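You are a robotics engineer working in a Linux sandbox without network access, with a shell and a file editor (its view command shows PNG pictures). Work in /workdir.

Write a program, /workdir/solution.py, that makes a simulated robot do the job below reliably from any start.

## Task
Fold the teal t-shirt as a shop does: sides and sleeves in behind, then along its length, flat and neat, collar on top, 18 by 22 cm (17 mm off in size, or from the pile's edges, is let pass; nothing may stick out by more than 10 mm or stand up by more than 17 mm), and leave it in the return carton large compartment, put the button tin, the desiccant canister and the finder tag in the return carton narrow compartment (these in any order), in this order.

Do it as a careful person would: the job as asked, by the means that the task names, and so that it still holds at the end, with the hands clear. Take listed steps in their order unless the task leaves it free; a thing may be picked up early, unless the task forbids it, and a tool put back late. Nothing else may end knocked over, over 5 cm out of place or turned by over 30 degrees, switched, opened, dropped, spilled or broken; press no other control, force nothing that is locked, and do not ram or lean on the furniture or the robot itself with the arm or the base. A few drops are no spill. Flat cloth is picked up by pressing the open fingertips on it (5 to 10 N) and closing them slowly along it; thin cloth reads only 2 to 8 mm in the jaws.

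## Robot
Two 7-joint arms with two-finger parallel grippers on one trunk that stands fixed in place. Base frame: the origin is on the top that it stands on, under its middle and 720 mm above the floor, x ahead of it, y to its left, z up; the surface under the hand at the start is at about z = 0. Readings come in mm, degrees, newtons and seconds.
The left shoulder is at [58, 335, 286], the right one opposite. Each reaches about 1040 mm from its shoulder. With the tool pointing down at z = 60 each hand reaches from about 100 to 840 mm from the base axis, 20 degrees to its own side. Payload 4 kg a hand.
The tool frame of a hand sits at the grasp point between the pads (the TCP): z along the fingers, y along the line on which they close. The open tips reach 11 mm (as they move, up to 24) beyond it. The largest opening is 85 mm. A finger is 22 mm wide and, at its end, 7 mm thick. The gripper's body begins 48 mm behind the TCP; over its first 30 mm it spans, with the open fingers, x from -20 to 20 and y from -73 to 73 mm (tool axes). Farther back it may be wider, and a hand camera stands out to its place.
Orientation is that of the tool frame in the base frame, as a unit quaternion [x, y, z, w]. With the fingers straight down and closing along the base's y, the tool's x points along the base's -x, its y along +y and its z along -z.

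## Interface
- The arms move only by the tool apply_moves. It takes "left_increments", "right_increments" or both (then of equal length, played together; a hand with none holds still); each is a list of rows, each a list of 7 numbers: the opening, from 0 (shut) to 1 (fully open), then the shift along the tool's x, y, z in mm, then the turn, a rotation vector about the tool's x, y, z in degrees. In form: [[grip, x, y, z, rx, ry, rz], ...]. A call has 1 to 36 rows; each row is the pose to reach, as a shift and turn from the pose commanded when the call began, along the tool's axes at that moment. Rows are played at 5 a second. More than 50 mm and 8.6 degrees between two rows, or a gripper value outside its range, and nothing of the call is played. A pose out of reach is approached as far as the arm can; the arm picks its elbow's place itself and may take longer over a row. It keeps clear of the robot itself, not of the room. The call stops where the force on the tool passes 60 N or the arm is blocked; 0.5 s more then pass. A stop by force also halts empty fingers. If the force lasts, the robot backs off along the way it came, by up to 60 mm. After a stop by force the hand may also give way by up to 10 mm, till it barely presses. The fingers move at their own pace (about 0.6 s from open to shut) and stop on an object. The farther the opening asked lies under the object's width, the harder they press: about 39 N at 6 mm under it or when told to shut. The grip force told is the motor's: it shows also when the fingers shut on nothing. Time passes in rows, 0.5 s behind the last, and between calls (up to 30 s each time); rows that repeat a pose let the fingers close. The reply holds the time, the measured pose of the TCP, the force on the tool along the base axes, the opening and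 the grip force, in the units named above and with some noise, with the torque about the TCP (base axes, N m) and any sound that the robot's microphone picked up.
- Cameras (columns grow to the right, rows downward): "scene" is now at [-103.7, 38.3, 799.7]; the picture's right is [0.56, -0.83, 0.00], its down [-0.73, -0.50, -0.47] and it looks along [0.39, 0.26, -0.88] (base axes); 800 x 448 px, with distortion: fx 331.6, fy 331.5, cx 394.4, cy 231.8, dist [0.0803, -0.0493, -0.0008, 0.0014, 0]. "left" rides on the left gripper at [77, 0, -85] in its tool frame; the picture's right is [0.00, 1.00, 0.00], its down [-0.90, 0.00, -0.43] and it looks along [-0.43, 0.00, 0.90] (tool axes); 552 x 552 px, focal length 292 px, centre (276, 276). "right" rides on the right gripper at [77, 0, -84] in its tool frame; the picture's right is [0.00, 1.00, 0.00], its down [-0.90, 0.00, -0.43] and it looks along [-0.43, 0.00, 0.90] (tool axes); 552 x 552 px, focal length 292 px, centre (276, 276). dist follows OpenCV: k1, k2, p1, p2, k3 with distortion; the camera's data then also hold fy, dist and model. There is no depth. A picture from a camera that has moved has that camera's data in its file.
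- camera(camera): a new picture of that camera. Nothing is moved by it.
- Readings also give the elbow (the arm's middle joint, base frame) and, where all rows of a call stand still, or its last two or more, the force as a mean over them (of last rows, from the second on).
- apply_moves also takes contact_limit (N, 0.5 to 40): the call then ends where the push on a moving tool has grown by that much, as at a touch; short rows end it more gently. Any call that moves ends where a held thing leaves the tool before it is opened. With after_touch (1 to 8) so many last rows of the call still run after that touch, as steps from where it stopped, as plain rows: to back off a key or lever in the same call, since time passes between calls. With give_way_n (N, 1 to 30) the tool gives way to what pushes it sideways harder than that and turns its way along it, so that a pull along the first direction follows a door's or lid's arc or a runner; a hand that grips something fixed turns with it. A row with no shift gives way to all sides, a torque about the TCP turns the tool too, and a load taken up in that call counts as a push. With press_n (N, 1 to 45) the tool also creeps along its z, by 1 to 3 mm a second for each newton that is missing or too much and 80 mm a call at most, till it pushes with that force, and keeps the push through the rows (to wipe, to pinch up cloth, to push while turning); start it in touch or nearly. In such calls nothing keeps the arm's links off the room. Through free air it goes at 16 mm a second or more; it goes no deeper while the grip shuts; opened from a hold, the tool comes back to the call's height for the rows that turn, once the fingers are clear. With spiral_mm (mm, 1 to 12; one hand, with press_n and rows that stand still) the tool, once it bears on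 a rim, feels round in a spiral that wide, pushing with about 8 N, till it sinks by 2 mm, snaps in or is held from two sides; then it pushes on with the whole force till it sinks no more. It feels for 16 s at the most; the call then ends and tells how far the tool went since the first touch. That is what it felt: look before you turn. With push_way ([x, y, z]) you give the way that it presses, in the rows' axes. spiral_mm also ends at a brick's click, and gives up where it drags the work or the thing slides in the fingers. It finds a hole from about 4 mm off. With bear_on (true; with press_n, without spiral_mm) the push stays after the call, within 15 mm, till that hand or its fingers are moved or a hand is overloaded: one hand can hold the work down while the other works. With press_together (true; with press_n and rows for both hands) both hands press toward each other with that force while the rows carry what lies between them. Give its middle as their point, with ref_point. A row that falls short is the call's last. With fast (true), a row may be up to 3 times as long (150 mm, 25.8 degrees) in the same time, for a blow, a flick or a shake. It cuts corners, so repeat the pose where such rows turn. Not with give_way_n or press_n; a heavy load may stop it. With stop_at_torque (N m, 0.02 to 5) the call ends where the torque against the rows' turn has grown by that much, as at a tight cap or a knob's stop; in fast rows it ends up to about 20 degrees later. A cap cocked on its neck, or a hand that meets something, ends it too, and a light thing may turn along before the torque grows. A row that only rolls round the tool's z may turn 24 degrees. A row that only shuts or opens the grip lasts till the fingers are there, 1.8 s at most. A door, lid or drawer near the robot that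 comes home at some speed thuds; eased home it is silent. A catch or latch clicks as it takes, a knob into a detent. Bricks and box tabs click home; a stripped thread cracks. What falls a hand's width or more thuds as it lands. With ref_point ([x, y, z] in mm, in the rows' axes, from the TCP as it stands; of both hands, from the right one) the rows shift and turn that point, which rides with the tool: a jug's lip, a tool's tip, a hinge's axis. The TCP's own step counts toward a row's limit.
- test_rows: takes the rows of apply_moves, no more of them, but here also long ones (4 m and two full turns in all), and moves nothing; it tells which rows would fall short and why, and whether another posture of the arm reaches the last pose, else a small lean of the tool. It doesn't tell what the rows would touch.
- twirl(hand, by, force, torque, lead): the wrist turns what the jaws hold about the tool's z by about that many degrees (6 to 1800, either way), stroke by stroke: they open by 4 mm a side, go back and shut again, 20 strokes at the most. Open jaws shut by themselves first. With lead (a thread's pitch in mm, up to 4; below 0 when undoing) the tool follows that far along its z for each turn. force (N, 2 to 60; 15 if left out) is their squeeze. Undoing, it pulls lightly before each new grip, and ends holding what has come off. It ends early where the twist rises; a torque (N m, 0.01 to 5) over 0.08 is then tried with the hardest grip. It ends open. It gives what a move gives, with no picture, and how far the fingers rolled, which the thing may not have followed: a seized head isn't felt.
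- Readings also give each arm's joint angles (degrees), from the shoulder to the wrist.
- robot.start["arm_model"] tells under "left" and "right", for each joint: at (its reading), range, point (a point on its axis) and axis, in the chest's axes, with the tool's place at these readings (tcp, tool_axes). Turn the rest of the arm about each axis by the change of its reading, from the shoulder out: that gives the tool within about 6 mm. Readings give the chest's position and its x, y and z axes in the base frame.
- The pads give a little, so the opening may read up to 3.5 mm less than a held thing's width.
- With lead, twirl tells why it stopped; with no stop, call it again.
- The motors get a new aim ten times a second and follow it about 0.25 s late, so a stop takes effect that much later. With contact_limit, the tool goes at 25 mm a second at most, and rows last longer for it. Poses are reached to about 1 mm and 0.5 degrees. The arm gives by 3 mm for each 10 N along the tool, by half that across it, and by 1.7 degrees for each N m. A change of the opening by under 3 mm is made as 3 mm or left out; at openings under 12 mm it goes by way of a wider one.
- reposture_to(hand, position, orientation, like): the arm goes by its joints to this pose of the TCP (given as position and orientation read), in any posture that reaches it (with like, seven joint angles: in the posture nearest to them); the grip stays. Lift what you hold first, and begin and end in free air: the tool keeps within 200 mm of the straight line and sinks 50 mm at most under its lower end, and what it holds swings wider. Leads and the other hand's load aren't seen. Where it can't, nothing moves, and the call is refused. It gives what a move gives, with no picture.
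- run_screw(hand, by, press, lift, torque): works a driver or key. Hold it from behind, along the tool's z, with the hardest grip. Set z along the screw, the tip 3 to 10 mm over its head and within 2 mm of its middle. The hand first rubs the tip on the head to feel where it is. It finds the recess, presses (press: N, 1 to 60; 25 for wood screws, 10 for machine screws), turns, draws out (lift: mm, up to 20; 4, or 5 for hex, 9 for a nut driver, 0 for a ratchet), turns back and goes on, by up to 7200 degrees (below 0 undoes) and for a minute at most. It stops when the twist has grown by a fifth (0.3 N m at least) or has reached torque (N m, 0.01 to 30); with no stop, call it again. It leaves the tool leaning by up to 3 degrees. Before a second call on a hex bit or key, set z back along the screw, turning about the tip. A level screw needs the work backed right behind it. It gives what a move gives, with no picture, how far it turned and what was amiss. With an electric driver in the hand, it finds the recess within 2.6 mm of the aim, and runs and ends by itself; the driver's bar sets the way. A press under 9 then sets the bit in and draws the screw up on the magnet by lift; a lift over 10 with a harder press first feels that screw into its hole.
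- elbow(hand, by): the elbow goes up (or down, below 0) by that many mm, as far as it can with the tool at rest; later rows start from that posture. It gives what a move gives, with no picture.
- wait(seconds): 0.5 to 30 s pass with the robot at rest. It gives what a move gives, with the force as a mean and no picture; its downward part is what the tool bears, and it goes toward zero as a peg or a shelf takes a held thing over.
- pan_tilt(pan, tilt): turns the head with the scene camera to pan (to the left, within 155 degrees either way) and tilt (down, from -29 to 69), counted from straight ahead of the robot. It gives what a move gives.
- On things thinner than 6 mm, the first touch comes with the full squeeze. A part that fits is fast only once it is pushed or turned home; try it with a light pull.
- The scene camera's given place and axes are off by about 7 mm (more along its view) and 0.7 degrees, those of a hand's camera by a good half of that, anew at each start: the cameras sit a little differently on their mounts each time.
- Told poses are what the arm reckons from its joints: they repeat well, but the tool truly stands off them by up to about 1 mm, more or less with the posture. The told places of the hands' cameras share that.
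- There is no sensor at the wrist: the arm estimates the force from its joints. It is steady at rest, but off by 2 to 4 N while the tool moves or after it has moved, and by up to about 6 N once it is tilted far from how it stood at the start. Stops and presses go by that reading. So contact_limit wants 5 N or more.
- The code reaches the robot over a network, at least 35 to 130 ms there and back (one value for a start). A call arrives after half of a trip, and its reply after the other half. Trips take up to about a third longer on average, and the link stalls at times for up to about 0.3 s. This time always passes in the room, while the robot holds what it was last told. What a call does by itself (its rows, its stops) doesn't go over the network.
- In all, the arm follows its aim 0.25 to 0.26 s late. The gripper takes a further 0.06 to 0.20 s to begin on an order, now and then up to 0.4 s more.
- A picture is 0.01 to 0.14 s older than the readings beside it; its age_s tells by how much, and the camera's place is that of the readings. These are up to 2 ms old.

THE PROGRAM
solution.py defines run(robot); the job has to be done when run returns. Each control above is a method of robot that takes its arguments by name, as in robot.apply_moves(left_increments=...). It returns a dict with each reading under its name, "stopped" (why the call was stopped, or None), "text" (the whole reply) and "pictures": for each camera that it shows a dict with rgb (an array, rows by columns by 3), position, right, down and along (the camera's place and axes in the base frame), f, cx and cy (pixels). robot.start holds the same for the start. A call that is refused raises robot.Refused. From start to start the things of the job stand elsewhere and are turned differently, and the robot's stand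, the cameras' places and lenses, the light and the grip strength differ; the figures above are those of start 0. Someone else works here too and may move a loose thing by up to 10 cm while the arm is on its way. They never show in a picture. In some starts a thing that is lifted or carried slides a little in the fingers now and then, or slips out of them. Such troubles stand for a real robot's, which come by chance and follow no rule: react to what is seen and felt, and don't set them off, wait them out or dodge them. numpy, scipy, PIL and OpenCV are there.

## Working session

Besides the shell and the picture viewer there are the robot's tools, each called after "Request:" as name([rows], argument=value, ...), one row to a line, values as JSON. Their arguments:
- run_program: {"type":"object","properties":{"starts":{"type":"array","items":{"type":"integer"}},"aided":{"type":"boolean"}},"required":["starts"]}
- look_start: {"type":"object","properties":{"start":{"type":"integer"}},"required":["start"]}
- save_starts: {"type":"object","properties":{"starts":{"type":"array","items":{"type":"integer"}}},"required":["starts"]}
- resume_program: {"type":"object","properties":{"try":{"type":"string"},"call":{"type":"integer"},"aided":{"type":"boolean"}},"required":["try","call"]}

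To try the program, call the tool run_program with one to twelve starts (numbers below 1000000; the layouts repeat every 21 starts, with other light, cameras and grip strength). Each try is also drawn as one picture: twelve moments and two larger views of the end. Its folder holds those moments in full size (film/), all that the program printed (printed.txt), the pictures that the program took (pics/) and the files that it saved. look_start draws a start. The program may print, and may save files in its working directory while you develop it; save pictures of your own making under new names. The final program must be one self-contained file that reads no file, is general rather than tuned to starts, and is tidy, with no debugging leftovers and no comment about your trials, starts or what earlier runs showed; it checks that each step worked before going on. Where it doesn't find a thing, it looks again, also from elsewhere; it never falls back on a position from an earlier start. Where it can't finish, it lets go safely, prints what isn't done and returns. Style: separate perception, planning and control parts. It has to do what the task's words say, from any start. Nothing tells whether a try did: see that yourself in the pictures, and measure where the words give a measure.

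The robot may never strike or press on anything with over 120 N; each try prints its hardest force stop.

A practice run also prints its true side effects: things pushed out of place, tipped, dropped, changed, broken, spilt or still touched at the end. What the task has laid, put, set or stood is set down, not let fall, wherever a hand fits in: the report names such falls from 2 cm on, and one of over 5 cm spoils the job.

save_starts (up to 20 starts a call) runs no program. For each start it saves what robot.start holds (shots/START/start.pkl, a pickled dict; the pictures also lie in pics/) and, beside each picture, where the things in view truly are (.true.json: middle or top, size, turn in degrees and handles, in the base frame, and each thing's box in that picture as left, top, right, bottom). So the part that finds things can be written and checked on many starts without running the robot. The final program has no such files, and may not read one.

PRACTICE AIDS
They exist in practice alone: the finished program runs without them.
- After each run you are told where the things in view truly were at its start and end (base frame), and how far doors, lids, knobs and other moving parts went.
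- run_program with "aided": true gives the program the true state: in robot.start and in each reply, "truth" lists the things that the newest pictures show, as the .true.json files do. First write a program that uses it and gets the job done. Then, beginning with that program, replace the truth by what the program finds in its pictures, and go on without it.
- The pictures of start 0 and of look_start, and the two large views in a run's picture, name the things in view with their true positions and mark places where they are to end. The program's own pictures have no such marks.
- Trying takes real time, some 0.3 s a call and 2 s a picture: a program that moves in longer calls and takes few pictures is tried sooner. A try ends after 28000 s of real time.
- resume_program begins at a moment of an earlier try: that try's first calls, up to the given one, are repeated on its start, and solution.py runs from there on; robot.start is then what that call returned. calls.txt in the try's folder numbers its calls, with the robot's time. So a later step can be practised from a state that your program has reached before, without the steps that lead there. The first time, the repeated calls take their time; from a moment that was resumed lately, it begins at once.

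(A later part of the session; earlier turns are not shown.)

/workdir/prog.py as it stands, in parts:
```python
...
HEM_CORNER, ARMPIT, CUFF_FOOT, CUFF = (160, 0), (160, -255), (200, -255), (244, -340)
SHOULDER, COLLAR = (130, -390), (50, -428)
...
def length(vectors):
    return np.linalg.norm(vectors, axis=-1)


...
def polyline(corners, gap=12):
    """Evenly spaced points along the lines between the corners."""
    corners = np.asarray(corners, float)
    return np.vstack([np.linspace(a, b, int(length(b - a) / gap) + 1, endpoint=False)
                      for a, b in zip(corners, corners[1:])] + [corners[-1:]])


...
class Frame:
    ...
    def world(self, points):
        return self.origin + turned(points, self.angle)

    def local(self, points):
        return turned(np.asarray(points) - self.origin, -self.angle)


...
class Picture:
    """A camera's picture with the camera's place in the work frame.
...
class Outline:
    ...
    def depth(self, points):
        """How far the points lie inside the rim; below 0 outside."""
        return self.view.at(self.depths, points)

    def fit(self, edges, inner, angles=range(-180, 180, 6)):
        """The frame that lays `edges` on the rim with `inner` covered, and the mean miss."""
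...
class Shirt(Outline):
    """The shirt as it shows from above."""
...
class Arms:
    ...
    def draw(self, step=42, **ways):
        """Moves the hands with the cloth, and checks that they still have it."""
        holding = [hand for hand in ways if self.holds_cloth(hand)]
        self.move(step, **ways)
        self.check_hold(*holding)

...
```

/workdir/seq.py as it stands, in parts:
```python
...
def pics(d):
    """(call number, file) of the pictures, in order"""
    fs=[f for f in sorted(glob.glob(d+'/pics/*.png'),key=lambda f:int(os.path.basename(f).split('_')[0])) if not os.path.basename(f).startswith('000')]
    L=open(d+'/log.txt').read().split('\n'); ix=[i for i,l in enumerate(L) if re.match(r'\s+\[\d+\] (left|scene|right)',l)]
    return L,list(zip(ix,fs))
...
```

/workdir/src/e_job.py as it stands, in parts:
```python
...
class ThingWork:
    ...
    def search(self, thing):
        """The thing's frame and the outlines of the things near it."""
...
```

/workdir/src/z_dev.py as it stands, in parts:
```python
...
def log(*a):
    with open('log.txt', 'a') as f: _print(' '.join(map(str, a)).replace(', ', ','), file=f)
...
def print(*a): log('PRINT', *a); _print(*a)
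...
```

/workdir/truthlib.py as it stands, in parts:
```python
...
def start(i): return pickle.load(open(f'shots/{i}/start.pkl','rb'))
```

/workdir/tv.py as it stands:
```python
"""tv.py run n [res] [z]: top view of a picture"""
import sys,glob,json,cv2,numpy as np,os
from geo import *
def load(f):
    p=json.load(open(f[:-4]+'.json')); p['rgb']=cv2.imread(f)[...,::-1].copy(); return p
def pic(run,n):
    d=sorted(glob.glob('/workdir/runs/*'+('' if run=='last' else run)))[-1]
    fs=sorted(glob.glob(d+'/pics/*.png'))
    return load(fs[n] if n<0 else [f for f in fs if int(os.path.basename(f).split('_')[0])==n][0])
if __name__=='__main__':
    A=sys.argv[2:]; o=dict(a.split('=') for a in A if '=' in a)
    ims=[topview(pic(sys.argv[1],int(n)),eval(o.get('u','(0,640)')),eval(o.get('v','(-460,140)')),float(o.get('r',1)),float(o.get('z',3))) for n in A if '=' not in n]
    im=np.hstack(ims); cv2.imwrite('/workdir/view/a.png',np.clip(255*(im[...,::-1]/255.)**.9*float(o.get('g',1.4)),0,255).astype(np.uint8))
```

```bash
cd /workdir && for s in 0 1 2 3 4 7 14 15 17 18 19 20; do grep -B2 "no hold" runs/026_start$s/log.txt | grep -v "^--" | sed -E "s/^/$s /; s/\[([0-9]+) [0-9]+ t=[0-9.]+\]/\1/" | cut -c1-150; done | head -70
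```

```text
0 63 draw<lay_by_hem 18 L[454,-398,450] t0 l[0,-35] w1.7 F[-1,0,0] | R[164,-400,449] t0 l[0,-35] w1.9 F[1,1,-3] 
0 64 draw<lay_by_hem 16 L[450,36,5] t1 l[-6,3] w0.0 F[-1,0,0] | R[161,31,6] t1 l[0,0] w1.9 F[1,0,0] 
0 PRINT t-shirt: the left hand has no hold of the t-shirt
1 37 pinch<lay_by_hem 4 L[423,48,4] t3 l[-9,6] w39.2 F[1,-1,8] | R[181,44,2] t-13 l[0,0] w37.2 F[0,1,4] 
1 38 pinch<lay_by_hem 4 L[423,30,3] t3 l[-9,6] w0.4 F[-1,1,5] | R[177,27,2] t-13 l[0,0] w2.8 F[-1,3,4] 
1 PRINT t-shirt: the left hand has no hold of the t-shirt
2 93 pinch<pull_out 4 L[486,-93,3] t-71 l[0,0] w32.6 F[-1,0,7] | R[81,-312,67] t-60 l[0,0] w3.7 F[0,0,-1] 
2 94 pinch<pull_out 4 L[472,-98,3] t-71 l[0,0] w0.0 F[-1,1,9] | R[81,-312,67] t-60 l[0,0] w3.7 F[0,0,-1] 
2 PRINT t-shirt: the left hand has no hold of the t-shirt
7 29 pinch<lay_by_side 4 L[444,-30,2] t-116 l[0,0] w2.2 F[3,3,7] | R[383,-334,2] t64 l[0,0] w2.9 F[1,1,3] 
7 30 draw<lay_by_side 19 L[415,20,445] t-89 l[0,0] w0.0 F[1,0,-1] | R[420,-281,524] t91 l[27,0] w2.9 F[0,0,0] 
7 PRINT t-shirt: the left hand has no hold of the t-shirt
7 47 draw<pull_out 15 L[214,-155,168] t-51 l[0,-2] w0.0 F[1,0,-1] | R[90,-309,156] t121 l[0,0] w6.5 F[-1,0,1] 
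7    NOTE left hand out of reach,approached as far as the arm can: row 1 (row 1: the arm would meet the robot's body; short by 20.0 mm and 3.0 degrees
7 PRINT t-shirt: the left hand has no hold of the t-shirt
14 36 pinch<pull_out 4 L[406,3,3] t-42 l[-3,6] w32.7 F[-1,1,8] | R[77,-310,66] t119 l[0,0] w4.5 F[2,1,-2] 
14 37 pinch<pull_out 4 L[396,-10,2] t-42 l[-3,6] w0.0 F[-1,2,3] | R[77,-310,66] t119 l[0,0] w4.5 F[2,1,-2] 
14 PRINT t-shirt: the left hand has no hold of the t-shirt
17 22 draw<pull_out 18 L[603,-350,349] t-22 l[6,-6] w2.0 F[-1,-1,0] | R[218,-338,350] t121 l[0,0] w5.6 F[-2,-1,1] 
17 23 draw<pull_out 12 L[520,-9,11] t-23 l[0,0] w0.0 F[0,0,2] | R[149,-112,20] t121 l[0,0] w5.6 F[0,0,0] 
17 PRINT t-shirt: the left hand has no hold of the t-shirt
18 20 pinch<pull_out 4 L[339,-41,4] t-32 l[0,6] w32.8 F[-1,0,13] | R[80,-308,67] t120 l[0,0] w5.2 F[-1,1,0] 
18 21 pinch<pull_out 4 L[331,-53,3] t-32 l[0,6] w0.0 F[-1,2,8] | R[80,-308,67] t120 l[0,0] w5.2 F[-1,1,0] 
18 PRINT t-shirt: the left hand has no hold of the t-shirt
18 36 pinch<pull_out 4 L[364,-69,2] t-44 l[0,0] w32.0 F[0,1,7] | R[80,-307,66] t120 l[0,0] w4.4 F[-1,1,-1] 
18 37 pinch<pull_out 4 L[353,-80,2] t-43 l[0,0] w0.0 F[-1,4,6] | R[80,-307,66] t120 l[0,0] w4.4 F[-1,1,-1] 
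18 PRINT t-shirt: the left hand has no hold of the t-shirt
18 84 pinch<pull_out 4 L[396,-56,3] t-52 l[0,0] w32.8 F[-1,1,9] | R[79,-308,67] t-60 l[0,0] w4.0 F[-2,0,0] 
18 85 pinch<pull_out 4 L[385,-65,3] t-52 l[0,0] w0.0 F[0,3,6] | R[79,-308,67] t-60 l[0,0] w4.0 F[-2,0,0] 
18 PRINT t-shirt: the left hand has no hold of the t-shirt
19 37 pinch<lay_by_hem 4 L[430,43,5] t1 l[-9,6] w38.7 F[2,1,9] | R[191,53,2] t-16 l[0,0] w36.9 F[-1,-1,3] 
19 38 pinch<lay_by_hem 4 L[430,25,3] t1 l[-9,6] w0.0 F[-2,1,6] | R[186,36,2] t-16 l[0,0] w2.4 F[1,2,3] 
19 PRINT t-shirt: the left hand has no hold of the t-shirt
```

```bash
cd /workdir && grep -B12 -m1 "not in the fingers" runs/026_start15/log.txt | sed -E 's/\| R.*\] ?//; s/k \[\[.*open [0-9.]+//' | cut -c1-170; echo; grep -B8 -m1 "tag: it is not in the fingers" runs/026_start3/log.txt | sed -E 's/\| R.*\] ?//; s/k \[\[.*open [0-9.]+//' | cut -c1-170;  echo; grep -B8 -m1 "does not go down" runs/026_start3/log.txt | sed -E 's/\| R.*\] ?//; s/k \[\[.*open [0-9.]+//' | cut -c1-170
```

```text
     [84] left  but [619,111,14] 0 des [680,211,17] 0 fin [783,219,11] 0 ret [685,-16,18] 0
[85 1596 t=198.5] pick_up<dev 8 L[632,194,286] t-80 l[0,-8] w47.6 F[1,-1,-1] 
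   NOTE left hand out of reach,approached as far as the arm can: row 3 (row 3: joint 1 at its end (1 is at the shoulder); short by 15.0 mm and 2.0 degrees)
     [86] left  but [619,111,14] 0 des [680,211,17] 0 fin [783,219,11] 0 ret [685,-16,18] 0
[87 1599 t=199.5] pick_up<dev 6 L[634,194,275] t-78 l[0,-7] w47.6 F[1,-1,-1] 
   NOTE left hand out of reach,approached as far as the arm can: row 1 (row 1: joint 1 at its end (1 is at the shoulder); short by 28.0 mm and 4.0 degrees)
[88 1601 t=200.6] pick_up<dev 7 L[635,194,263] t-77 l[0,-7] w47.6 F[2,-1,-2] 
   NOTE left hand out of reach,approached as far as the arm can: row 1 (row 1: joint 1 at its end (1 is at the shoulder); short by 27.0 mm and 3.0 degrees)
[89 1603 t=201.9] pick_up<dev 9 L[637,195,252] t-76 l[1,-6] w41.7 F[2,-1,0] 
   NOTE left hand out of reach,approached as far as the arm can: row 1 (row 1: joint 1 at its end (1 is at the shoulder); short by 26.0 mm and 3.0 degrees)
[90 1604 t=203.2] pick_up<dev 7 L[639,194,245] t-75 l[1,-6] w0.0 F[1,-1,-1] 
   NOTE left hand out of reach,approached as far as the arm can: row 1 (row 1: joint 1 at its end (1 is at the shoulder); short by 22.0 mm and 4.0 degrees)
PRINT desiccant canister: it is not in the fingers

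[177 2562 t=362.1] pick_up<dev 8 L[639,188,312] t-97 l[1,-8] w72.3 F[0,-1,2] 
   NOTE left hand out of reach,approached as far as the arm can: row 1 (row 1: joint 1 at its end (1 is at the shoulder); short by 33.0 mm and 4.0 degrees)
[178 2563 t=363.0] pick_up<dev 8 L[643,187,305] t-98 l[1,-8] w72.3 F[1,-1,1] 
   NOTE left hand out of reach,approached as far as the arm can: row 1 (row 1: joint 1 at its end (1 is at the shoulder); short by 35.0 mm and 4.0 degrees)
[179 2564 t=364.0] pick_up<dev 11 L[646,186,296] t-99 l[1,-7] w64.4 F[1,-1,1] 
   NOTE left hand out of reach,approached as far as the arm can: row 1 (row 1: joint 1 at its end (1 is at the shoulder); short by 28.0 mm and 3.0 degrees)
[180 2565 t=365.2] pick_up<dev 10 L[649,185,287] t-99 l[2,-7] w0.0 F[0,-2,2] 
   NOTE left hand out of reach,approached as far as the arm can: row 1 (row 1: joint 1 at its end (1 is at the shoulder); short by 24.0 mm and 3.0 degrees)
PRINT finder tag: it is not in the fingers

[126 2481 t=304.9] pick_up<dev 1 L[569,185,23] t-45 l[0,0] w48.8 F[-1,-1,2] 
   NOTE left hand out of reach,approached as far as the arm can: row 1 (row 1: joint 1 at its end (1 is at the shoulder); short by 11.0 mm and 0.0 degrees)
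[127 2483 t=306.9] pick_up<dev 3 L[569,185,24] t-45 l[0,0] w25.7 F[1,0,2] 
[128 2485 t=307.9] pick_up<dev 2 L[568,186,71] t-45 l[0,0] w25.7 F[0,-1,-1] 
[129 2487 t=310.0] set_down<dev 7 L[737,117,72] t-86 l[1,1] w25.7 F[0,0,2] 
   NOTE left hand out of reach,approached as far as the arm can: row 7 (row 7: joint 1 at its end (1 is at the shoulder); short by 17.0 mm and 4.0 degrees)
[130 2489 t=310.8] set_down<dev 2 L[738,116,67] t-87 l[1,1] w25.7 F[1,-1,2] 
   NOTE left hand out of reach,approached as far as the arm can: row 1 (row 1: joint 1 at its end (1 is at the shoulder); short by 25.0 mm and 1.0 degrees)
PRINT desiccant canister: it does not go down into the compartment
```

```bash
cd /workdir && cat kin.py; python - <<'E'
import pickle,numpy as np,glob
s=pickle.load(open(sorted(glob.glob('/workdir/shots/*/start.pkl'))[0],'rb'))
for h in ('left','right'):
    m=s['arm_model'][h]; print(h,m['at'],m['range']); print(np.round(m['point'])); print(np.round(m['axis'],2).tolist())
E
awk '{print $1,$2,$3}' runs/026_start15/joints.txt | sed -n '1,70p' | cut -c1-75 | paste - - | cut -c1-160
```

```text
import numpy as np
from scipy.spatial.transform import Rotation as Rot
def rodr(a,t):
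    K=np.array([[0,-a[2],a[1]],[a[2],0,-a[0]],[-a[1],a[0],0]]); return np.eye(3)+np.sin(t)*K+(1-np.cos(t))*K@K
class Arm:
    def __init__(s,start,h):
        m=start['arm_model'][h]; c=np.array(start['chest position'])
        s.at=np.array(m['at']); s.rng=np.array(m['range']); s.pt=np.array(m['point'])+c
        s.ax=np.array(m['axis']); s.ax/=np.linalg.norm(s.ax,axis=1)[:,None]; s.tcp=np.array(m['tcp'])+c; s.R=np.array(m['tool_axes']).T
    def fk(s,q):
        R=np.eye(3); t=np.zeros(3); P=[];A=[]
        for i in range(7):
            P.append(R@s.pt[i]+t); A.append(R@s.ax[i])
            Ri=rodr(s.ax[i],np.radians(q[i]-s.at[i])); t=R@(s.pt[i]-Ri@s.pt[i])+t; R=R@Ri
        return R@s.tcp+t,R@s.R,np.array(P),np.array(A)
    def ik(s,p,R,q0=None,it=80):
        q=np.array(s.at if q0 is None else q0,float); R=R.as_matrix()
        for _ in range(it):
            pp,RR,P,A=s.fk(q)
            e=np.r_[p-pp,300*Rot.from_matrix(R@RR.T).as_rotvec()]
            if np.linalg.norm(e)<.5: break
            J=np.vstack([np.cross(A,pp-P).T,300*A.T]); e=e*min(1,60/np.linalg.norm(e))
            W=np.ones(7)
            for _ in range(3):
                dq=np.degrees(W*(J.T@np.linalg.solve((J*W)@J.T+100*np.eye(6),e)))
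                bad=((q+dq<s.rng[:,0])|(q+dq>s.rng[:,1]))&(W>0.01)
                if not bad.any(): break
                W[bad]=0.001
            q=np.clip(q+dq,*s.rng.T)
        pp,RR,P,A=s.fk(q)
        return q,np.linalg.norm(np.r_[p-pp,300*Rot.from_matrix(R@RR.T).as_rotvec()]),P
left [-25.56, 21.59, 21.1, 74.86, -7.61, 84.94, -133.98] [[-175.0, 175.0], [-126.0, 126.0], [-175.0, 175.0], [2.0, 145.0], [-175.0, 175.0], [-117.0, 117.0], [-175.0, 175.0]]
[[  60.  330. -128.]
 [  58.  335.    0.]
 [ 125.  374.  196.]
 [ 199.  403.  390.]
 [ 348.  548.  371.]
 [ 421.  624.  362.]
 [ 421.  624.  194.]]
[[0.0, 0.0, -1.0], [-0.43, 0.9, 0.0], [0.33, 0.16, 0.93], [-0.7, 0.7, 0.13], [0.69, 0.72, -0.09], [-0.72, 0.69, 0.0], [-0.0, 0.0, -1.0]]
right [49.24, 23.83, 0.78, 76.94, -0.33, 79.19, 131.53] [[-175.0, 175.0], [-126.0, 126.0], [-175.0, 175.0], [2.0, 145.0], [-175.0, 175.0], [-117.0, 117.0], [-175.0, 175.0]]
[[  60. -330. -128.]
 [  64. -334.    0.]
 [ 124. -273.  192.]
 [ 175. -205.  385.]
 [ 306.  -47.  346.]
 [ 375.   31.  326.]
 [ 375.   31.  159.]]
[[0.0, 0.0, 1.0], [-0.76, 0.65, 0.0], [-0.26, -0.31, -0.91], [-0.75, 0.66, -0.01], [-0.65, -0.74, 0.19], [-0.75, 0.66, 0.0], [-0.0, -0.0, 1.0]]
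1 aim_head Lq[1,9,33,98,-5,74,-147]e[327,149,701]	3 look Lq[5,28,22,53,-2,105,-120]e[410,40,655]
5 look Lq[-36,13,-5,75,-9,90,77]e[368,182,696]	7 look Lq[-3,-2,-41,88,-3,84,8]e[267,209,706]
9 look Lq[-10,-10,-36,82,-9,96,18]e[218,239,700]	11 pull_out Lq[-35,8,-3,84,0,88,-12]e[331,187,703]
12 pinch Lq[-35,8,-3,84,0,88,-12]e[332,186,703]	13 pinch Lq[-35,8,-3,84,0,88,-12]e[331,187,703]
14 pinch Lq[-35,8,-3,84,0,88,-12]e[331,187,703]	15 draw Lq[-35,8,-3,84,0,88,-12]e[331,187,703]
16 draw Lq[-33,3,-13,86,0,91,65]e[294,192,706]	17 pull_out Lq[-28,-12,-29,102,-13,82,46]e[192,222,697]
19 pinch Lq[1,24,-26,113,14,46,-25]e[397,73,671]	20 pinch Lq[9,38,-16,120,24,25,-33]e[433,-14,618]
21 pinch Lq[11,38,-16,119,23,25,-35]e[424,-20,618]	22 draw Lq[9,43,-22,34,17,94,-11]e[446,-38,595]
23 draw Lq[-14,34,-15,128,24,21,-11]e[477,78,638]	24 release Lq[-24,21,-27,123,15,40,-3]e[416,145,680]
25 look Lq[-21,-11,-43,81,-11,98,21]e[202,232,698]	27 pinch Lq[-25,22,-28,117,14,44,60]e[421,144,678]
28 pinch Lq[-16,37,-16,124,26,23,50]e[496,73,624]	29 pinch Lq[-14,35,-15,128,26,20,48]e[485,72,631]
30 draw Lq[-33,-8,-25,84,-4,103,53]e[216,209,702]	32 draw Lq[-29,35,-30,137,27,22,22]e[505,133,634]
33 release Lq[-46,21,-49,131,12,43,34]e[421,200,681]	34 look Lq[-53,-21,-53,81,-25,103,39]e[118,176,676]
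36 pinch Lq[-128,-23,-113,129,-20,53,-17]e[243,23,671]	37 pinch Lq[-152,-38,-140,137,-42,30,2]e[338,-64,616]
38 pinch Lq[-149,-39,-139,135,-42,32,-2]e[323,-73,611]	39 draw Lq[-131,-23,-130,64,-42,74,-47]e[249,21,670]
40 draw Lq[-158,-37,-138,137,-51,32,19]e[361,-51,619]	41 release Lq[-141,-24,-120,131,-28,47,-3]e[281,16,669]
42 look Lq[-93,9,-139,81,6,96,2]e[306,250,702]	44 pinch Lq[-136,-21,-116,130,-22,54,-13]e[264,33,676]
45 pinch Lq[-156,-38,-137,138,-49,34,12]e[355,-62,613]	46 pinch Lq[-152,-39,-136,135,-48,36,7]e[341,-72,608]
47 draw Lq[-129,-25,-125,64,-44,75,-46]e[242,13,666]	48 draw Lq[-156,-38,-136,137,-52,33,20]e[356,-57,617]
49 release Lq[-140,-24,-118,131,-29,48,-2]e[277,11,667]	50 look Lq[-90,10,-136,81,7,96,0]e[313,250,701]
52 pinch Lq[-53,25,-66,128,26,50,19]e[447,225,669]	53 pinch Lq[-32,40,-40,136,52,28,-3]e[536,136,612]
54 pinch Lq[-28,38,-38,138,53,26,-7]e[526,123,617]	55 draw Lq[-94,22,-124,86,19,106,20]e[363,316,678]
57 draw Lq[-43,42,-50,139,53,30,-5]e[552,187,603]	58 release Lq[-61,32,-75,133,32,48,10]e[485,263,644]
59 look Lq[-83,11,-132,81,9,96,-2]e[325,250,700]	61 pinch Lq[-132,-25,-110,129,-22,57,-10]e[252,8,664]
62 pinch Lq[-151,-41,-131,137,-47,37,12]e[338,-83,599]	63 pinch Lq[-148,-42,-131,134,-47,39,8]e[325,-91,595]
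64 draw Lq[-128,-26,-120,64,-47,77,-44]e[236,7,662]	65 draw Lq[-153,-40,-131,137,-56,36,24]e[345,-72,607]
66 release Lq[-137,-27,-113,131,-32,49,2]e[269,-3,659]	67 release Lq[-118,-14,-98,121,-15,65,-16]e[231,88,692]
68 look Lq[-174,-24,-115,75,-32,96,100]e[378,45,667]	70 look Lq[-176,-15,-101,89,-23,93,120]e[341,95,691]
72 pick_up Lq[-154,-51,-89,134,-56,67,56]e[373,-127,544]	74 pick_up Lq[-157,-54,-94,136,-63,65,61]e[396,-134,525]
75 pick_up Lq[-161,-60,-100,138,-72,62,67]e[426,-143,493]	76 pick_up Lq[-161,-59,-100,138,-71,63,66]e[422,-142,498]
77 pick_up Lq[-156,-53,-91,136,-60,65,59]e[385,-131,534]	78 set_down Lq[-169,-45,-113,120,-51,52,131]e[431,-66,581]
79 set_down Lq[-173,-49,-119,122,-60,47,137]e[463,-73,556]	80 set_down Lq[-165,-41,-107,118,-45,57,126]e[404,-59,600]
81 look Lq[-170,-29,-103,75,-38,100,106]e[386,11,650]	83 look Lq[-174,-17,-96,89,-26,94,123]e[349,81,685]
85 pick_up Lq[-176,-30,-89,97,-35,90,126]e[407,21,648]	87 pick_up Lq[-176,-34,-85,98,-39,91,128]e[423,1,631]
88 pick_up Lq[-175,-33,-88,100,-38,87,125]e[419,5,635]	89 pick_up Lq[-176,-36,-85,101,-41,88,127]e[433,-10,621]
```

```bash
cd /workdir && python - <<'E'
import re,glob,numpy as np
for d in sorted(glob.glob('runs/026_*'),key=lambda d:int(d.split('start')[-1])):
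    Q=[];E=[]
    for l in open(d+'/joints.txt'):
        m=re.search(r'Rq(\[.*?\])e(\[.*?\])',l); Q.append(eval(m[1])); E.append(eval(m[2]))
    Q=np.array(Q);E=np.array(E); print(d[9:],Q.min(0),Q.max(0),'elbow v',E[:,1].min(),'u',E[:,0].min(), 'elbowcalls',open(d+'/log.txt').read().count(' elbow '))
E
awk '{print $1,$2,$4}' runs/026_start15/joints.txt | sed -n '1,44p' | cut -c1-75 | paste - - | cut -c1-160; sed -n 33,42p runs/026_start15/log.txt | cut -c1-150
```

```text
start0 [ 36  -1  -8  29 -25  21 -73] [ 92  73  38 136  33  97 133] elbow v -298 u -197 elbowcalls 0
start1 [ 38  -2  -7  29 -18  22 -75] [ 90  72  30 136  34  99 130] elbow v -309 u -199 elbowcalls 0
start2 [ 24  -2 -17  29 -29  18 -76] [ 85  62  36 136  16  89 130] elbow v -324 u -200 elbowcalls 0
start3 [ 20  -1 -27  31 -12  20 -83] [ 79  46  14 135  19  88 133] elbow v -329 u -197 elbowcalls 0
start4 [ 46  -3   6  30 -57  20  40] [ 83  70  40 136   2  92 143] elbow v -289 u -201 elbowcalls 0
start7 [-17  -1 -66  32 -17  14 -83] [ 91  56  29 136  21  94 131] elbow v -384 u -195 elbowcalls 0
start14 [ 28  -2 -15  30  -7  18 -10] [ 72  63  14 136  12  90 132] elbow v -316 u -204 elbowcalls 0
start15 [ 32  -2 -12  29 -16  25 -76] [ 89  72  27 136  34  98 130] elbow v -310 u -202 elbowcalls 0
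start17 [ 27  -3 -17  31 -33  22 -77] [104  73  45 136  14  88 129] elbow v -316 u -198 elbowcalls 0
start18 [ 25  -1 -17  29 -18  22 -73] [ 74  57  22 136  14  91 134] elbow v -322 u -200 elbowcalls 0
start19 [ 36  -3  -3  31 -21  24 -75] [ 95  71  32 137  33  98 131] elbow v -303 u -206 elbowcalls 0
start20 [ 41  -2   1  29 -26  21 -72] [ 91  73  39 137   1  91 136] elbow v -298 u -202 elbowcalls 0
1 aim_head Rq[50,25,1,75,0,80,130]e[-13,-264,667]	3 look Rq[49,-1,14,127,0,54,39]e[-196,-282,707]
5 look Rq[49,-1,14,127,0,54,40]e[-195,-281,707]	7 look Rq[49,-1,14,127,0,54,40]e[-195,-281,707]
9 look Rq[48,0,16,126,0,54,43]e[-192,-281,707]	11 pull_out Rq[48,0,16,126,0,54,43]e[-192,-281,707]
12 pinch Rq[84,26,1,108,-8,54,-28]e[-47,-166,665]	13 pinch Rq[83,40,1,113,-10,35,-23]e[23,-114,610]
14 pinch Rq[84,39,1,113,-10,35,-24]e[21,-114,611]	15 draw Rq[68,30,19,32,-16,74,-73]e[8,-197,649]
16 draw Rq[52,19,20,136,-15,26,-36]e[-52,-264,683]	17 pull_out Rq[52,19,20,136,-15,26,-36]e[-52,-264,683]
19 pinch Rq[52,19,20,136,-15,26,-36]e[-52,-264,683]	20 pinch Rq[52,19,20,136,-15,26,-36]e[-52,-264,683]
21 pinch Rq[52,19,20,136,-15,26,-36]e[-52,-264,683]	22 draw Rq[60,10,27,84,2,86,-50]e[-114,-262,699]
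23 draw Rq[78,32,12,124,-15,25,-70]e[1,-156,640]	24 release Rq[83,20,18,119,-9,42,-76]e[-74,-190,681]
25 look Rq[51,-2,19,125,1,56,42]e[-202,-282,706]	27 pinch Rq[41,59,12,41,-10,81,75]e[168,-305,503]
28 pinch Rq[42,65,12,49,-12,67,76]e[191,-303,460]	29 pinch Rq[42,62,11,55,-11,63,76]e[182,-298,479]
30 draw Rq[45,29,7,31,-6,90,93]e[13,-282,654]	32 draw Rq[44,72,2,31,-2,77,92]e[209,-291,416]
33 release Rq[44,64,2,33,-2,81,92]e[185,-291,473]	34 look Rq[47,-1,15,125,0,57,42]e[-199,-281,707]
36 pinch Rq[89,35,6,90,-4,55,-52]e[-14,-113,631]	37 pinch Rq[88,46,5,96,-6,39,-51]e[33,-74,579]
38 pinch Rq[86,44,4,99,-6,37,-50]e[33,-85,587]	39 draw Rq[68,5,15,81,34,98,-5]e[-152,-265,705]
40 draw Rq[85,42,-2,102,2,35,-44]e[30,-97,596]	41 release Rq[84,33,-2,98,2,49,-43]e[-11,-137,640]
42 look Rq[38,-1,6,125,0,56,43]e[-201,-280,706]	44 pinch Rq[84,31,-4,97,3,52,-43]e[-18,-144,646]
45 pinch Rq[85,43,-3,103,4,34,-44]e[32,-96,594]	46 pinch Rq[82,42,-4,105,4,33,-42]e[35,-110,600]
47 draw Rq[62,6,9,81,34,98,-6]e[-150,-269,705]	48 draw Rq[82,43,-6,102,7,36,-48]e[40,-110,595]
49 release Rq[80,33,-8,99,6,48,-46]e[-1,-149,639]	50 look Rq[32,-1,0,125,0,56,43]e[-200,-279,707]
52 pinch Rq[42,63,-9,33,8,85,85]e[182,-303,480]	53 pinch Rq[41,69,-9,42,9,70,84]e[200,-308,440]
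54 pinch Rq[41,65,-9,49,9,66,83]e[189,-310,462]	55 draw Rq[42,31,-12,31,8,91,87]e[25,-295,647]
     [31] scene k [[484,22,140],[459,21,419],[457,-306,517],[436,-258,46]] neck [462,-357,266] top 529.0 open 0.14
[32 1011 t=78.5] draw<lay_by_side 36 L[435,18,13] t-91 l[-10,0] w2.0 F[1,-1,-1] | R[515,-297,11] t89 l[0,0] w2.0 F[0,-1,-2] 
[33 1030 t=80.5] release<lay_by_side 6 L[435,17,107] t-91 l[-10,0] w33.9 F[2,0,0] | R[515,-297,107] t89 l[3,0] w34.4 F[1,0,-2] 
[34 1035 t=84.1] look<survey 10 L[305,-110,458] t-90 l[0,-10] w0.0 F[1,-1,0] | R[58,-332,201] t29 l[0,0] w34.4 F[1,0,0] 
     [35] left k [[199,28,2],[418,28,2],[517,-308,3],[66,-262,4]] neck [282,-363,2] top 26.0 open 0.89
[36 1046 t=90.5] pinch<lay_by_hem 13 L[428,37,122] t2 l[-6,9] w38.4 F[2,-1,0] | R[191,47,120] t-16 l[0,0] w37.5 F[1,-1,-1] 
[37 1055 t=92.0] pinch<lay_by_hem 4 L[429,36,4] t2 l[-6,9] w39.2 F[1,-2,8] | R[191,47,2] t-16 l[0,0] w37.5 F[0,0,4] 
[38 1076 t=93.4] pinch<lay_by_hem 4 L[429,19,3] t2 l[-6,9] w1.7 F[0,0,4] | R[185,30,2] t-16 l[0,0] w2.5 F[0,1,2] 
[39 1134 t=97.6] draw<lay_by_hem 18 L[445,-409,450] t-1 l[0,-35] w1.7 F[0,-4,0] | R[156,-406,451] t-1 l[0,-35] w2.5 F[2,1,-1] 
[40 1175 t=101.4] draw<lay_by_hem 16 L[449,25,5] t-0 l[-6,3] w1.7 F[1,-2,4] | R[161,28,5] t-1 l[0,0] w2.5 F[1,0,0] 
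```

```bash
cd /workdir && cat t2.py; python seq.py 026 only=14,15,17,18,19,20 r=2.6 n=7
```

```text
import time,glob,sys,numpy as np
from prog import *
from tv import load
W=Rotation.from_euler('z',-45,degrees=True)
def draw(f,res=2):
    t0=time.time(); s=Shirt(Picture(load(f),W),3,(300,-180),(700,580))
    fr,m,w=s.body(); L=s.flank(1); R=s.flank(-1); t=time.time()-t0
    v=s.view; im=np.dstack([v.blue,v.green,v.red]); im=np.clip(im*110/np.median(im[im>0]),0,255).astype(np.uint8).copy()
    def pl(F,pts,c): cv2.polylines(im,[(F.world(np.array(pts,float))-v.corner).astype(np.int32)],False,c,2)
    H=np.array([(0,0),HEM_CORNER,ARMPIT,CUFF_FOOT,CUFF,SHOULDER,COLLAR])
    if m<25: pl(fr,H,(255,255,255)); pl(fr,H*(-1,1),(255,255,255))
    if L[1]<10: pl(L[0],H[1:6],(0,0,255))
    if R[1]<10: pl(R[0],H[1:6]*(-1,1),(0,255,255))
    im=cv2.resize(im[::-1],None,fx=1/res,fy=1/res,interpolation=cv2.INTER_AREA)
    n=f.split('/'); cv2.putText(im,f"{n[1].replace('_start','/')}:{n[-1][:3]} B{m:.1f}/{w:.0f} L{L[1]:.1f} R{R[1]:.1f} p{int(s.shows_print)}",(3,14),0,.45,(0,255,255))
    cv2.putText(im,f"{fr.angle:.0f} {L[0].angle:.0f} {R[0].angle:.0f} {t:.1f}s",(3,30),0,.45,(0,255,255)); return im
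if __name__=='__main__':
    T=[draw(f,2.3) for f in sys.argv[1:]]; c=5
    while len(T)%c: T.append(0*T[0])
    cv2.imwrite('view/a.png',np.vstack([np.hstack(T[i:i+c]) for i in range(0,len(T),c)]))
```

View /workdir/view/a.png

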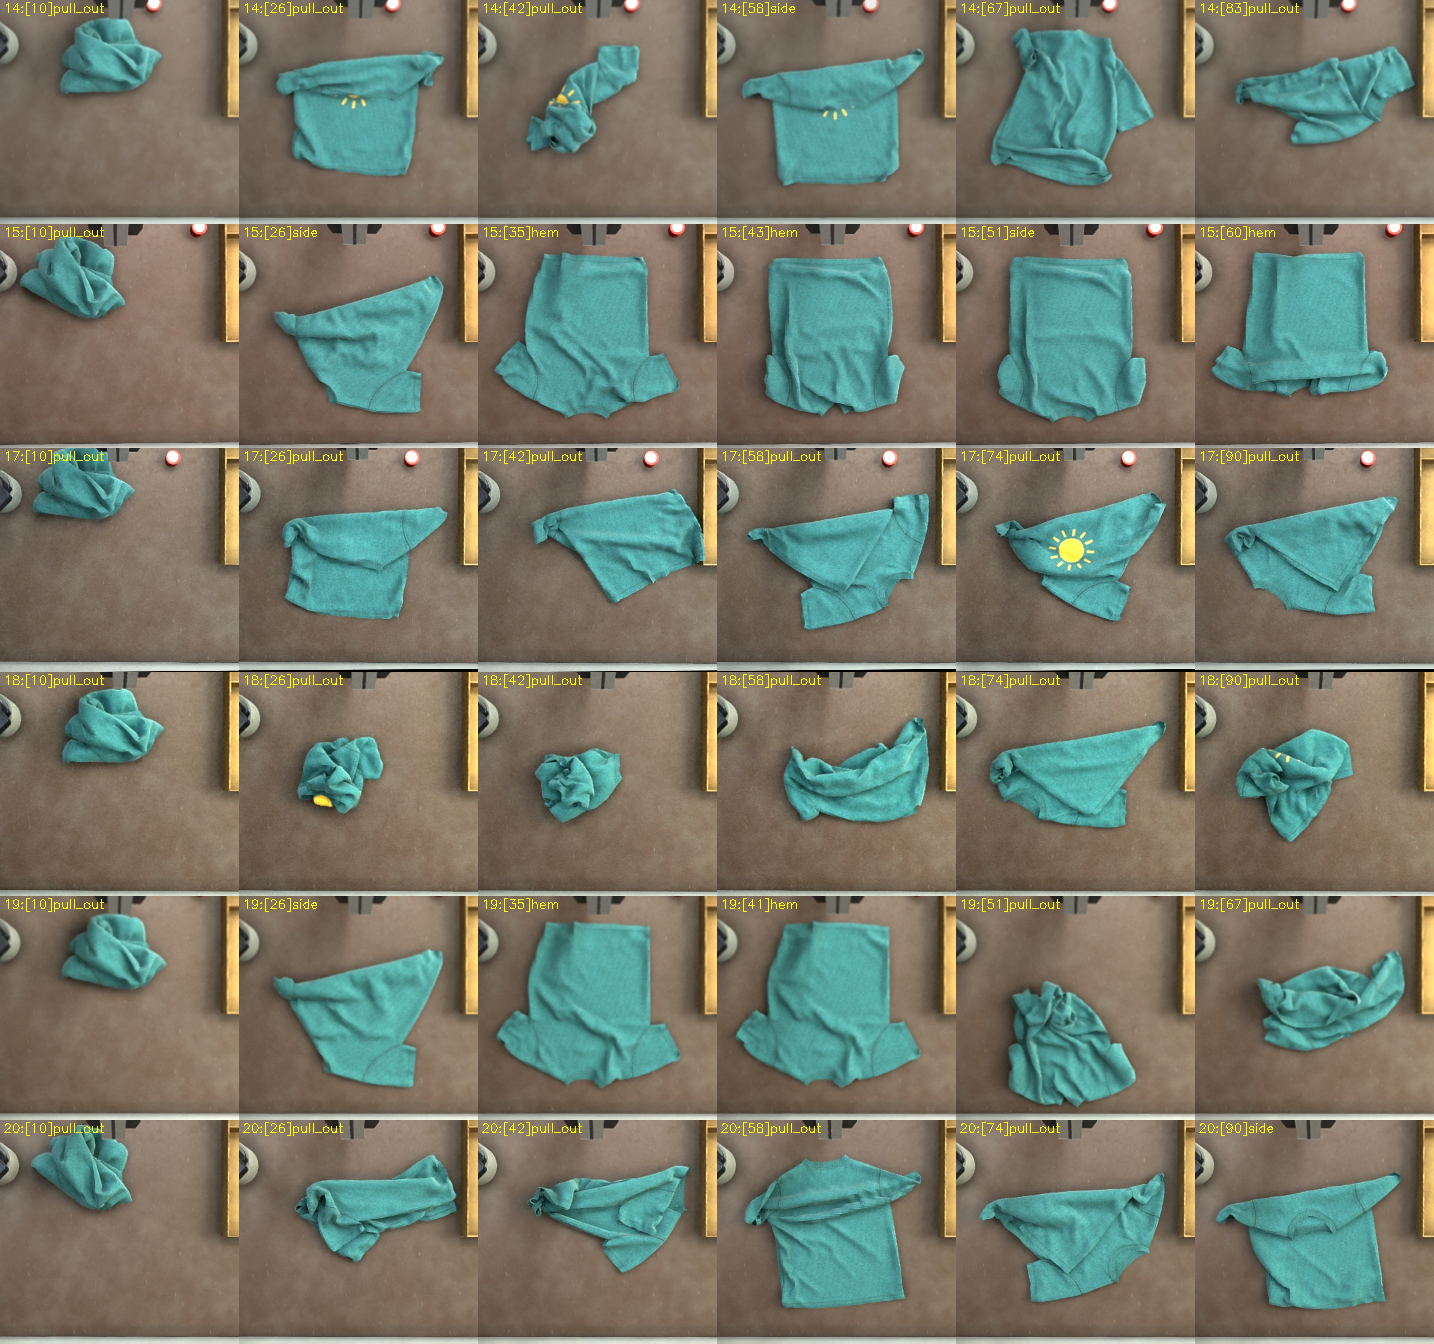

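```bash
cd /workdir && cat > surveys.py <<'E'
"""all survey pictures of batches with true corners"""
import glob,re,numpy as np
from seq import pics
def surveys(*batches):
    out=[]
    for b in batches:
      for d in sorted(glob.glob(f'runs/{b}_*'),key=lambda d:int(d.split('start')[-1])):
        L,P=pics(d)
        for i,f in P:
            if 'survey' not in L[i-1] and not ('survey' in L[i-2] and 'NOTE' in L[i-1]): continue
            m=re.search(r'k (\S+)',L[i])
            out.append((f"{b}/{d.split('start')[-1]}:{L[i].split()[0].strip('[]')}",f,np.array(eval(m[1]),float) if m else None))
    return out
E
cat > t3.py <<'E'
import sys,time
from prog import *
from tv import load
from surveys import surveys
W=Rotation.from_euler('z',-45,degrees=True)
want=sys.argv[1].split(',')
import t2
T=[t2.draw(f,2.3) for n,f,k in surveys('026') if n[4:] in want]; c=5
while len(T)%c: T.append(0*T[0])
cv2.imwrite('view/a.png',np.vstack([np.hstack(T[i:i+c]) for i in range(0,len(T),c)]))
E
python t3.py 0:42,2:26,2:51,2:67,2:83,3:42,3:58,4:42,4:58,4:83,14:58,17:58,17:74,17:90,18:74,20:74,20:90,1:26,7:26,15:51
```

```text
(no output)
```

View /workdir/view/a.png

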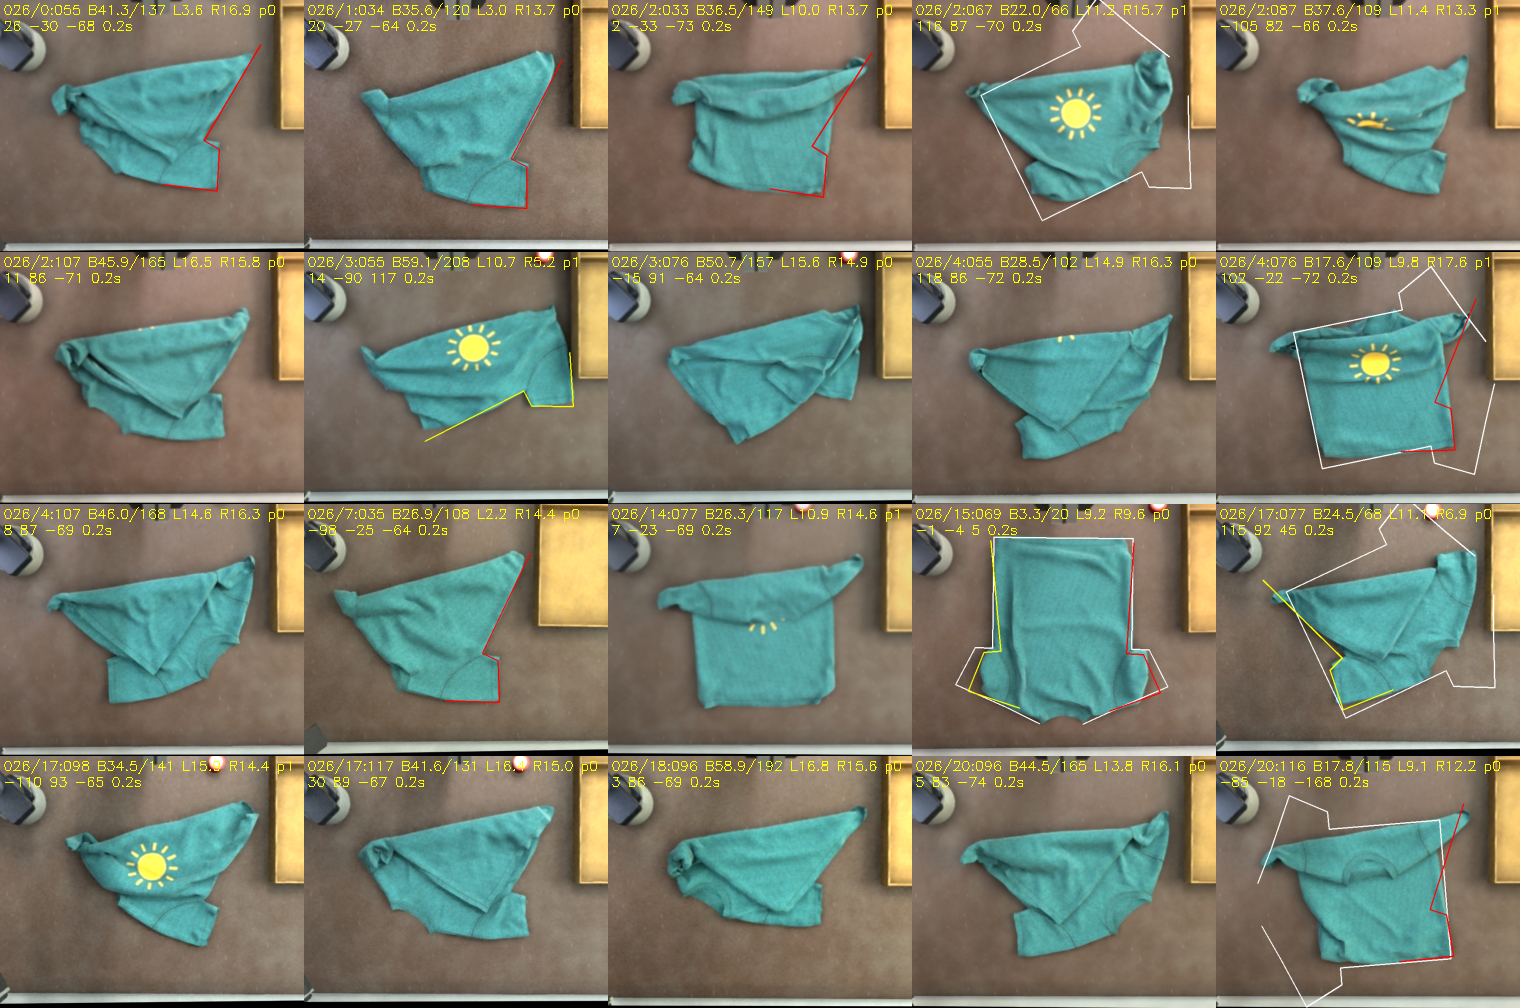

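```bash
cd /workdir && cat > t4.py <<'E'
import sys,time
from prog import *
from tv import load
from surveys import surveys
W=Rotation.from_euler('z',-45,degrees=True)
def sleeve(s,side):
    edges = polyline([CUFF, CUFF_FOOT, (CUFF_FOOT[0]-22, CUFF_FOOT[1])],6)
    edges = np.vstack([edges, polyline([CUFF, SHOULDER])[1:]])
    inner = polyline([(150,-140),(140,-240),(200,-310),(100,-370)],40)
    frame,miss=s.fit(edges*(side,1),inner*(side,1),range(-72,73,4))
    worst=abs(s.depth(frame.world(edges*(side,1)))).max()
    rim=frame.local(s.rim)*(side,1)
    near=rim[(rim[:,0]>90)&(rim[:,1]>-200)]
    hem=near[np.argmax(near@(0.5,1))] if len(near) else np.zeros(2)
    return frame,miss,worst,hem
for n,f,k in surveys('026'):
    s=Shirt(Picture(load(f),W),3,(455,-100),(1100,760)); o=[]
    for side in (1,-1):
        fr,m,w,hem=sleeve(s,side)
        dc=length(k[2:,:2]-fr.world(np.multiply(CUFF,(side,1)))).min(); dh=length(k[:2,:2]-fr.world(hem*(side,1))).min()
        if m<4.5 or dc<55: o.append(f"s{side:+d} a{fr.angle:4.0f} m{m:4.1f} w{w:3.0f} hem{hem.round().astype(int).tolist()} | dc{dc:4.0f} dh{dh:4.0f}")
    if o: print(n[4:].ljust(6),'   '.join(o))
E
python t4.py
```

```text
0:10   s-1 a -16 m 6.6 w 11 hem[0, 0] | dc  41 dh 334
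0:26   s+1 a -42 m 3.7 w 21 hem[115, -103] | dc 227 dh  14
0:42   s+1 a -28 m 2.3 w  7 hem[168, -32] | dc  24 dh  21   s-1 a -51 m 5.9 w 24 hem[90, -54] | dc  36 dh  91
0:51   s+1 a  -0 m 3.4 w  7 hem[157, -24] | dc  16 dh  16   s-1 a -27 m 3.4 w 20 hem[225, -53] | dc   8 dh  52
0:59   s+1 a   9 m 2.6 w 12 hem[218, -13] | dc  25 dh  47   s-1 a -58 m 3.7 w 21 hem[104, -72] | dc 315 dh  47
0:67   s+1 a  -4 m 2.9 w 14 hem[174, 7] | dc  20 dh  50   s-1 a -66 m 3.3 w 21 hem[110, -52] | dc 293 dh  50
1:10   s+1 a  -2 m 8.2 w 25 hem[178, -199] | dc  55 dh 102   s-1 a  -1 m 6.5 w 10 hem[0, 0] | dc  41 dh 333
1:26   s+1 a -32 m 2.6 w  9 hem[111, -6] | dc  15 dh  15   s-1 a -44 m 8.1 w 22 hem[90, -59] | dc  12 dh  89
1:35   s+1 a   1 m 1.5 w  5 hem[150, -1] | dc  14 dh   7   s-1 a -17 m 2.2 w  6 hem[211, -26] | dc  22 dh  30
1:41   s+1 a   2 m 1.5 w  5 hem[154, -4] | dc  12 dh   9   s-1 a -17 m 2.1 w  6 hem[209, -37] | dc  22 dh  30
1:49   s-1 a -62 m 3.3 w 17 hem[118, -91] | dc 304 dh   5
1:58   s+1 a  -7 m 1.2 w  5 hem[125, -12] | dc  13 dh  10   s-1 a -70 m 4.2 w 21 hem[130, -93] | dc 328 dh  10
2:10   s+1 a  16 m 8.0 w 26 hem[188, -199] | dc  54 dh 103   s-1 a  15 m 6.4 w 11 hem[0, 0] | dc  45 dh 334
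2:26   s+1 a  64 m 4.4 w 23 hem[90, -64] | dc  61 dh 196   s-1 a -55 m 5.3 w 20 hem[91, -90] | dc  27 dh 271
2:51   s+1 a  78 m 5.5 w 13 hem[90, 20] | dc  34 dh  54
2:67   s+1 a -35 m 2.9 w  8 hem[110, -43] | dc  19 dh  19   s-1 a -37 m 9.6 w 30 hem[95, -115] | dc  18 dh  87
2:83   s+1 a -22 m 1.5 w  6 hem[182, -49] | dc  14 dh   0   s-1 a -49 m 5.8 w 15 hem[90, -92] | dc  49 dh 141
3:10   s+1 a  18 m 7.5 w 23 hem[143, -180] | dc  49 dh 125   s-1 a  15 m 6.2 w 11 hem[0, 0] | dc  46 dh 336
3:26   s-1 a -51 m 5.0 w 18 hem[90, -75] | dc  33 dh 312
3:42   s+1 a -22 m 5.3 w 20 hem[115, -151] | dc  17 dh 405
3:74   s+1 a  72 m 5.9 w 14 hem[90, -66] | dc  45 dh 127
3:90   s-1 a -49 m 5.8 w 18 hem[90, -102] | dc  47 dh 276
4:10   s+1 a  21 m 7.8 w 25 hem[187, -200] | dc  53 dh 102   s-1 a  20 m 6.0 w 10 hem[0, 0] | dc  46 dh 333
4:42   s+1 a  72 m 7.5 w 20 hem[91, -28] | dc  33 dh  69   s-1 a  33 m 2.7 w  8 hem[207, -65] | dc  25 dh  40
4:58   s+1 a -20 m 3.7 w 20 hem[167, -37] | dc 290 dh 302
4:67   s+1 a  -7 m 6.0 w 16 hem[102, -157] | dc  18 dh 341   s-1 a   1 m 4.0 w 14 hem[153, -50] | dc 291 dh 297
4:83   s+1 a  76 m 6.5 w 22 hem[90, -7] | dc  11 dh  87   s-1 a  30 m 1.5 w  4 hem[244, -68] | dc  19 dh  17
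7:10   s+1 a   5 m 8.1 w 25 hem[183, -198] | dc  47 dh 112   s-1 a   4 m 6.4 w 11 hem[0, 0] | dc  44 dh 341
7:26   s+1 a -26 m 2.3 w  6 hem[149, -15] | dc  13 dh  13   s-1 a -48 m 7.0 w 26 hem[90, -29] | dc  24 dh  63
14:10  s-1 a  24 m 6.3 w 10 hem[0, 0] | dc  41 dh 336
14:26  s+1 a  65 m 6.9 w 34 hem[91, -94] | dc  13 dh 227   s-1 a -48 m 5.8 w 20 hem[90, -99] | dc  27 dh 306
14:42  s+1 a  65 m10.3 w 29 hem[0, 0] | dc  17 dh 210   s-1 a -17 m 7.1 w 26 hem[123, -80] | dc  42 dh 207
14:67  s+1 a   2 m 3.2 w 18 hem[132, -135] | dc  12 dh 350   s-1 a -61 m 5.9 w 19 hem[111, -140] | dc  14 dh 350
15:10  s+1 a  -5 m 8.1 w 26 hem[186, -199] | dc  54 dh 102   s-1 a  -7 m 6.9 w 12 hem[0, 0] | dc  51 dh 330
15:26  s+1 a -25 m 2.4 w  6 hem[136, -5] | dc  17 dh  17   s-1 a -49 m 5.2 w 21 hem[90, 8] | dc  10 dh  25
15:35  s+1 a  -3 m 1.9 w 10 hem[128, -7] | dc   7 dh   7   s-1 a -14 m 2.4 w  9 hem[181, -15] | dc  31 dh  28
15:43  s-1 a -66 m 4.4 w 22 hem[124, -78] | dc 302 dh   8
15:51  s-1 a -66 m 3.5 w 20 hem[119, -75] | dc 307 dh  11
15:60  s+1 a  66 m 3.3 w 21 hem[128, -83] | dc 302 dh  23   s-1 a -69 m 2.8 w 19 hem[139, -81] | dc 316 dh   8
17:10  s-1 a  16 m 6.0 w 10 hem[0, 0] | dc  37 dh 338
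17:42  s-1 a  63 m 4.3 w 18 hem[156, -48] | dc 270 dh 296
17:58  s+1 a  71 m 5.9 w 16 hem[90, -107] | dc  13 dh 196   s-1 a  34 m 1.0 w  5 hem[220, -48] | dc  12 dh  16
17:74  s+1 a -43 m 2.1 w  9 hem[119, -32] | dc  10 dh   8   s-1 a -41 m 8.6 w 25 hem[91, -99] | dc   5 dh 126
17:90  s+1 a -22 m 1.6 w  5 hem[189, -43] | dc  10 dh   6   s-1 a -40 m 5.8 w 10 hem[91, -128] | dc  55 dh 193
18:10  s-1 a  22 m 6.3 w  9 hem[0, 0] | dc  38 dh 332
18:74  s+1 a -27 m 1.9 w  9 hem[209, -52] | dc  26 dh  14   s-1 a -47 m 6.6 w 19 hem[90, -91] | dc  52 dh 159
18:90  s-1 a  69 m 3.6 w 11 hem[154, -156] | dc 149 dh 193
19:10  s-1 a  10 m 6.2 w  9 hem[0, 0] | dc  39 dh 334
19:26  s+1 a -30 m 2.2 w  7 hem[132, 0] | dc  17 dh  10   s-1 a -48 m 6.8 w 22 hem[91, -53] | dc   5 dh  72
19:35  s+1 a  -1 m 1.4 w  6 hem[153, 0] | dc  13 dh   7   s-1 a -14 m 3.1 w 12 hem[174, -14] | dc  29 dh  26
19:41  s+1 a   1 m 1.2 w  7 hem[158, -5] | dc  14 dh   7   s-1 a -14 m 3.3 w 12 hem[178, -20] | dc  28 dh  29
19:51  s+1 a   2 m 4.5 w 12 hem[90, -116] | dc  55 dh  89
19:67  s+1 a  78 m 8.5 w 26 hem[104, 4] | dc   3 dh  77
20:10  s+1 a -16 m 8.5 w 25 hem[182, -197] | dc  52 dh 110   s-1 a -14 m 6.6 w 12 hem[0, 0] | dc  46 dh 339
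20:26  s+1 a -70 m 4.7 w 14 hem[199, -37] | dc  15 dh  11
20:42  s-1 a  63 m 2.5 w 12 hem[187, -34] | dc  20 dh  21
20:58  s+1 a -20 m 3.2 w 19 hem[163, -18] | dc 314 dh 326   s-1 a -21 m 6.7 w 19 hem[142, -166] | dc  42 dh 382
20:74  s+1 a  66 m 7.1 w 19 hem[91, -69] | dc  21 dh 163   s-1 a  32 m 1.6 w  5 hem[228, -73] | dc  17 dh  31
20:90  s+1 a -19 m 3.8 w 20 hem[170, -17] | dc 316 dh 325
```

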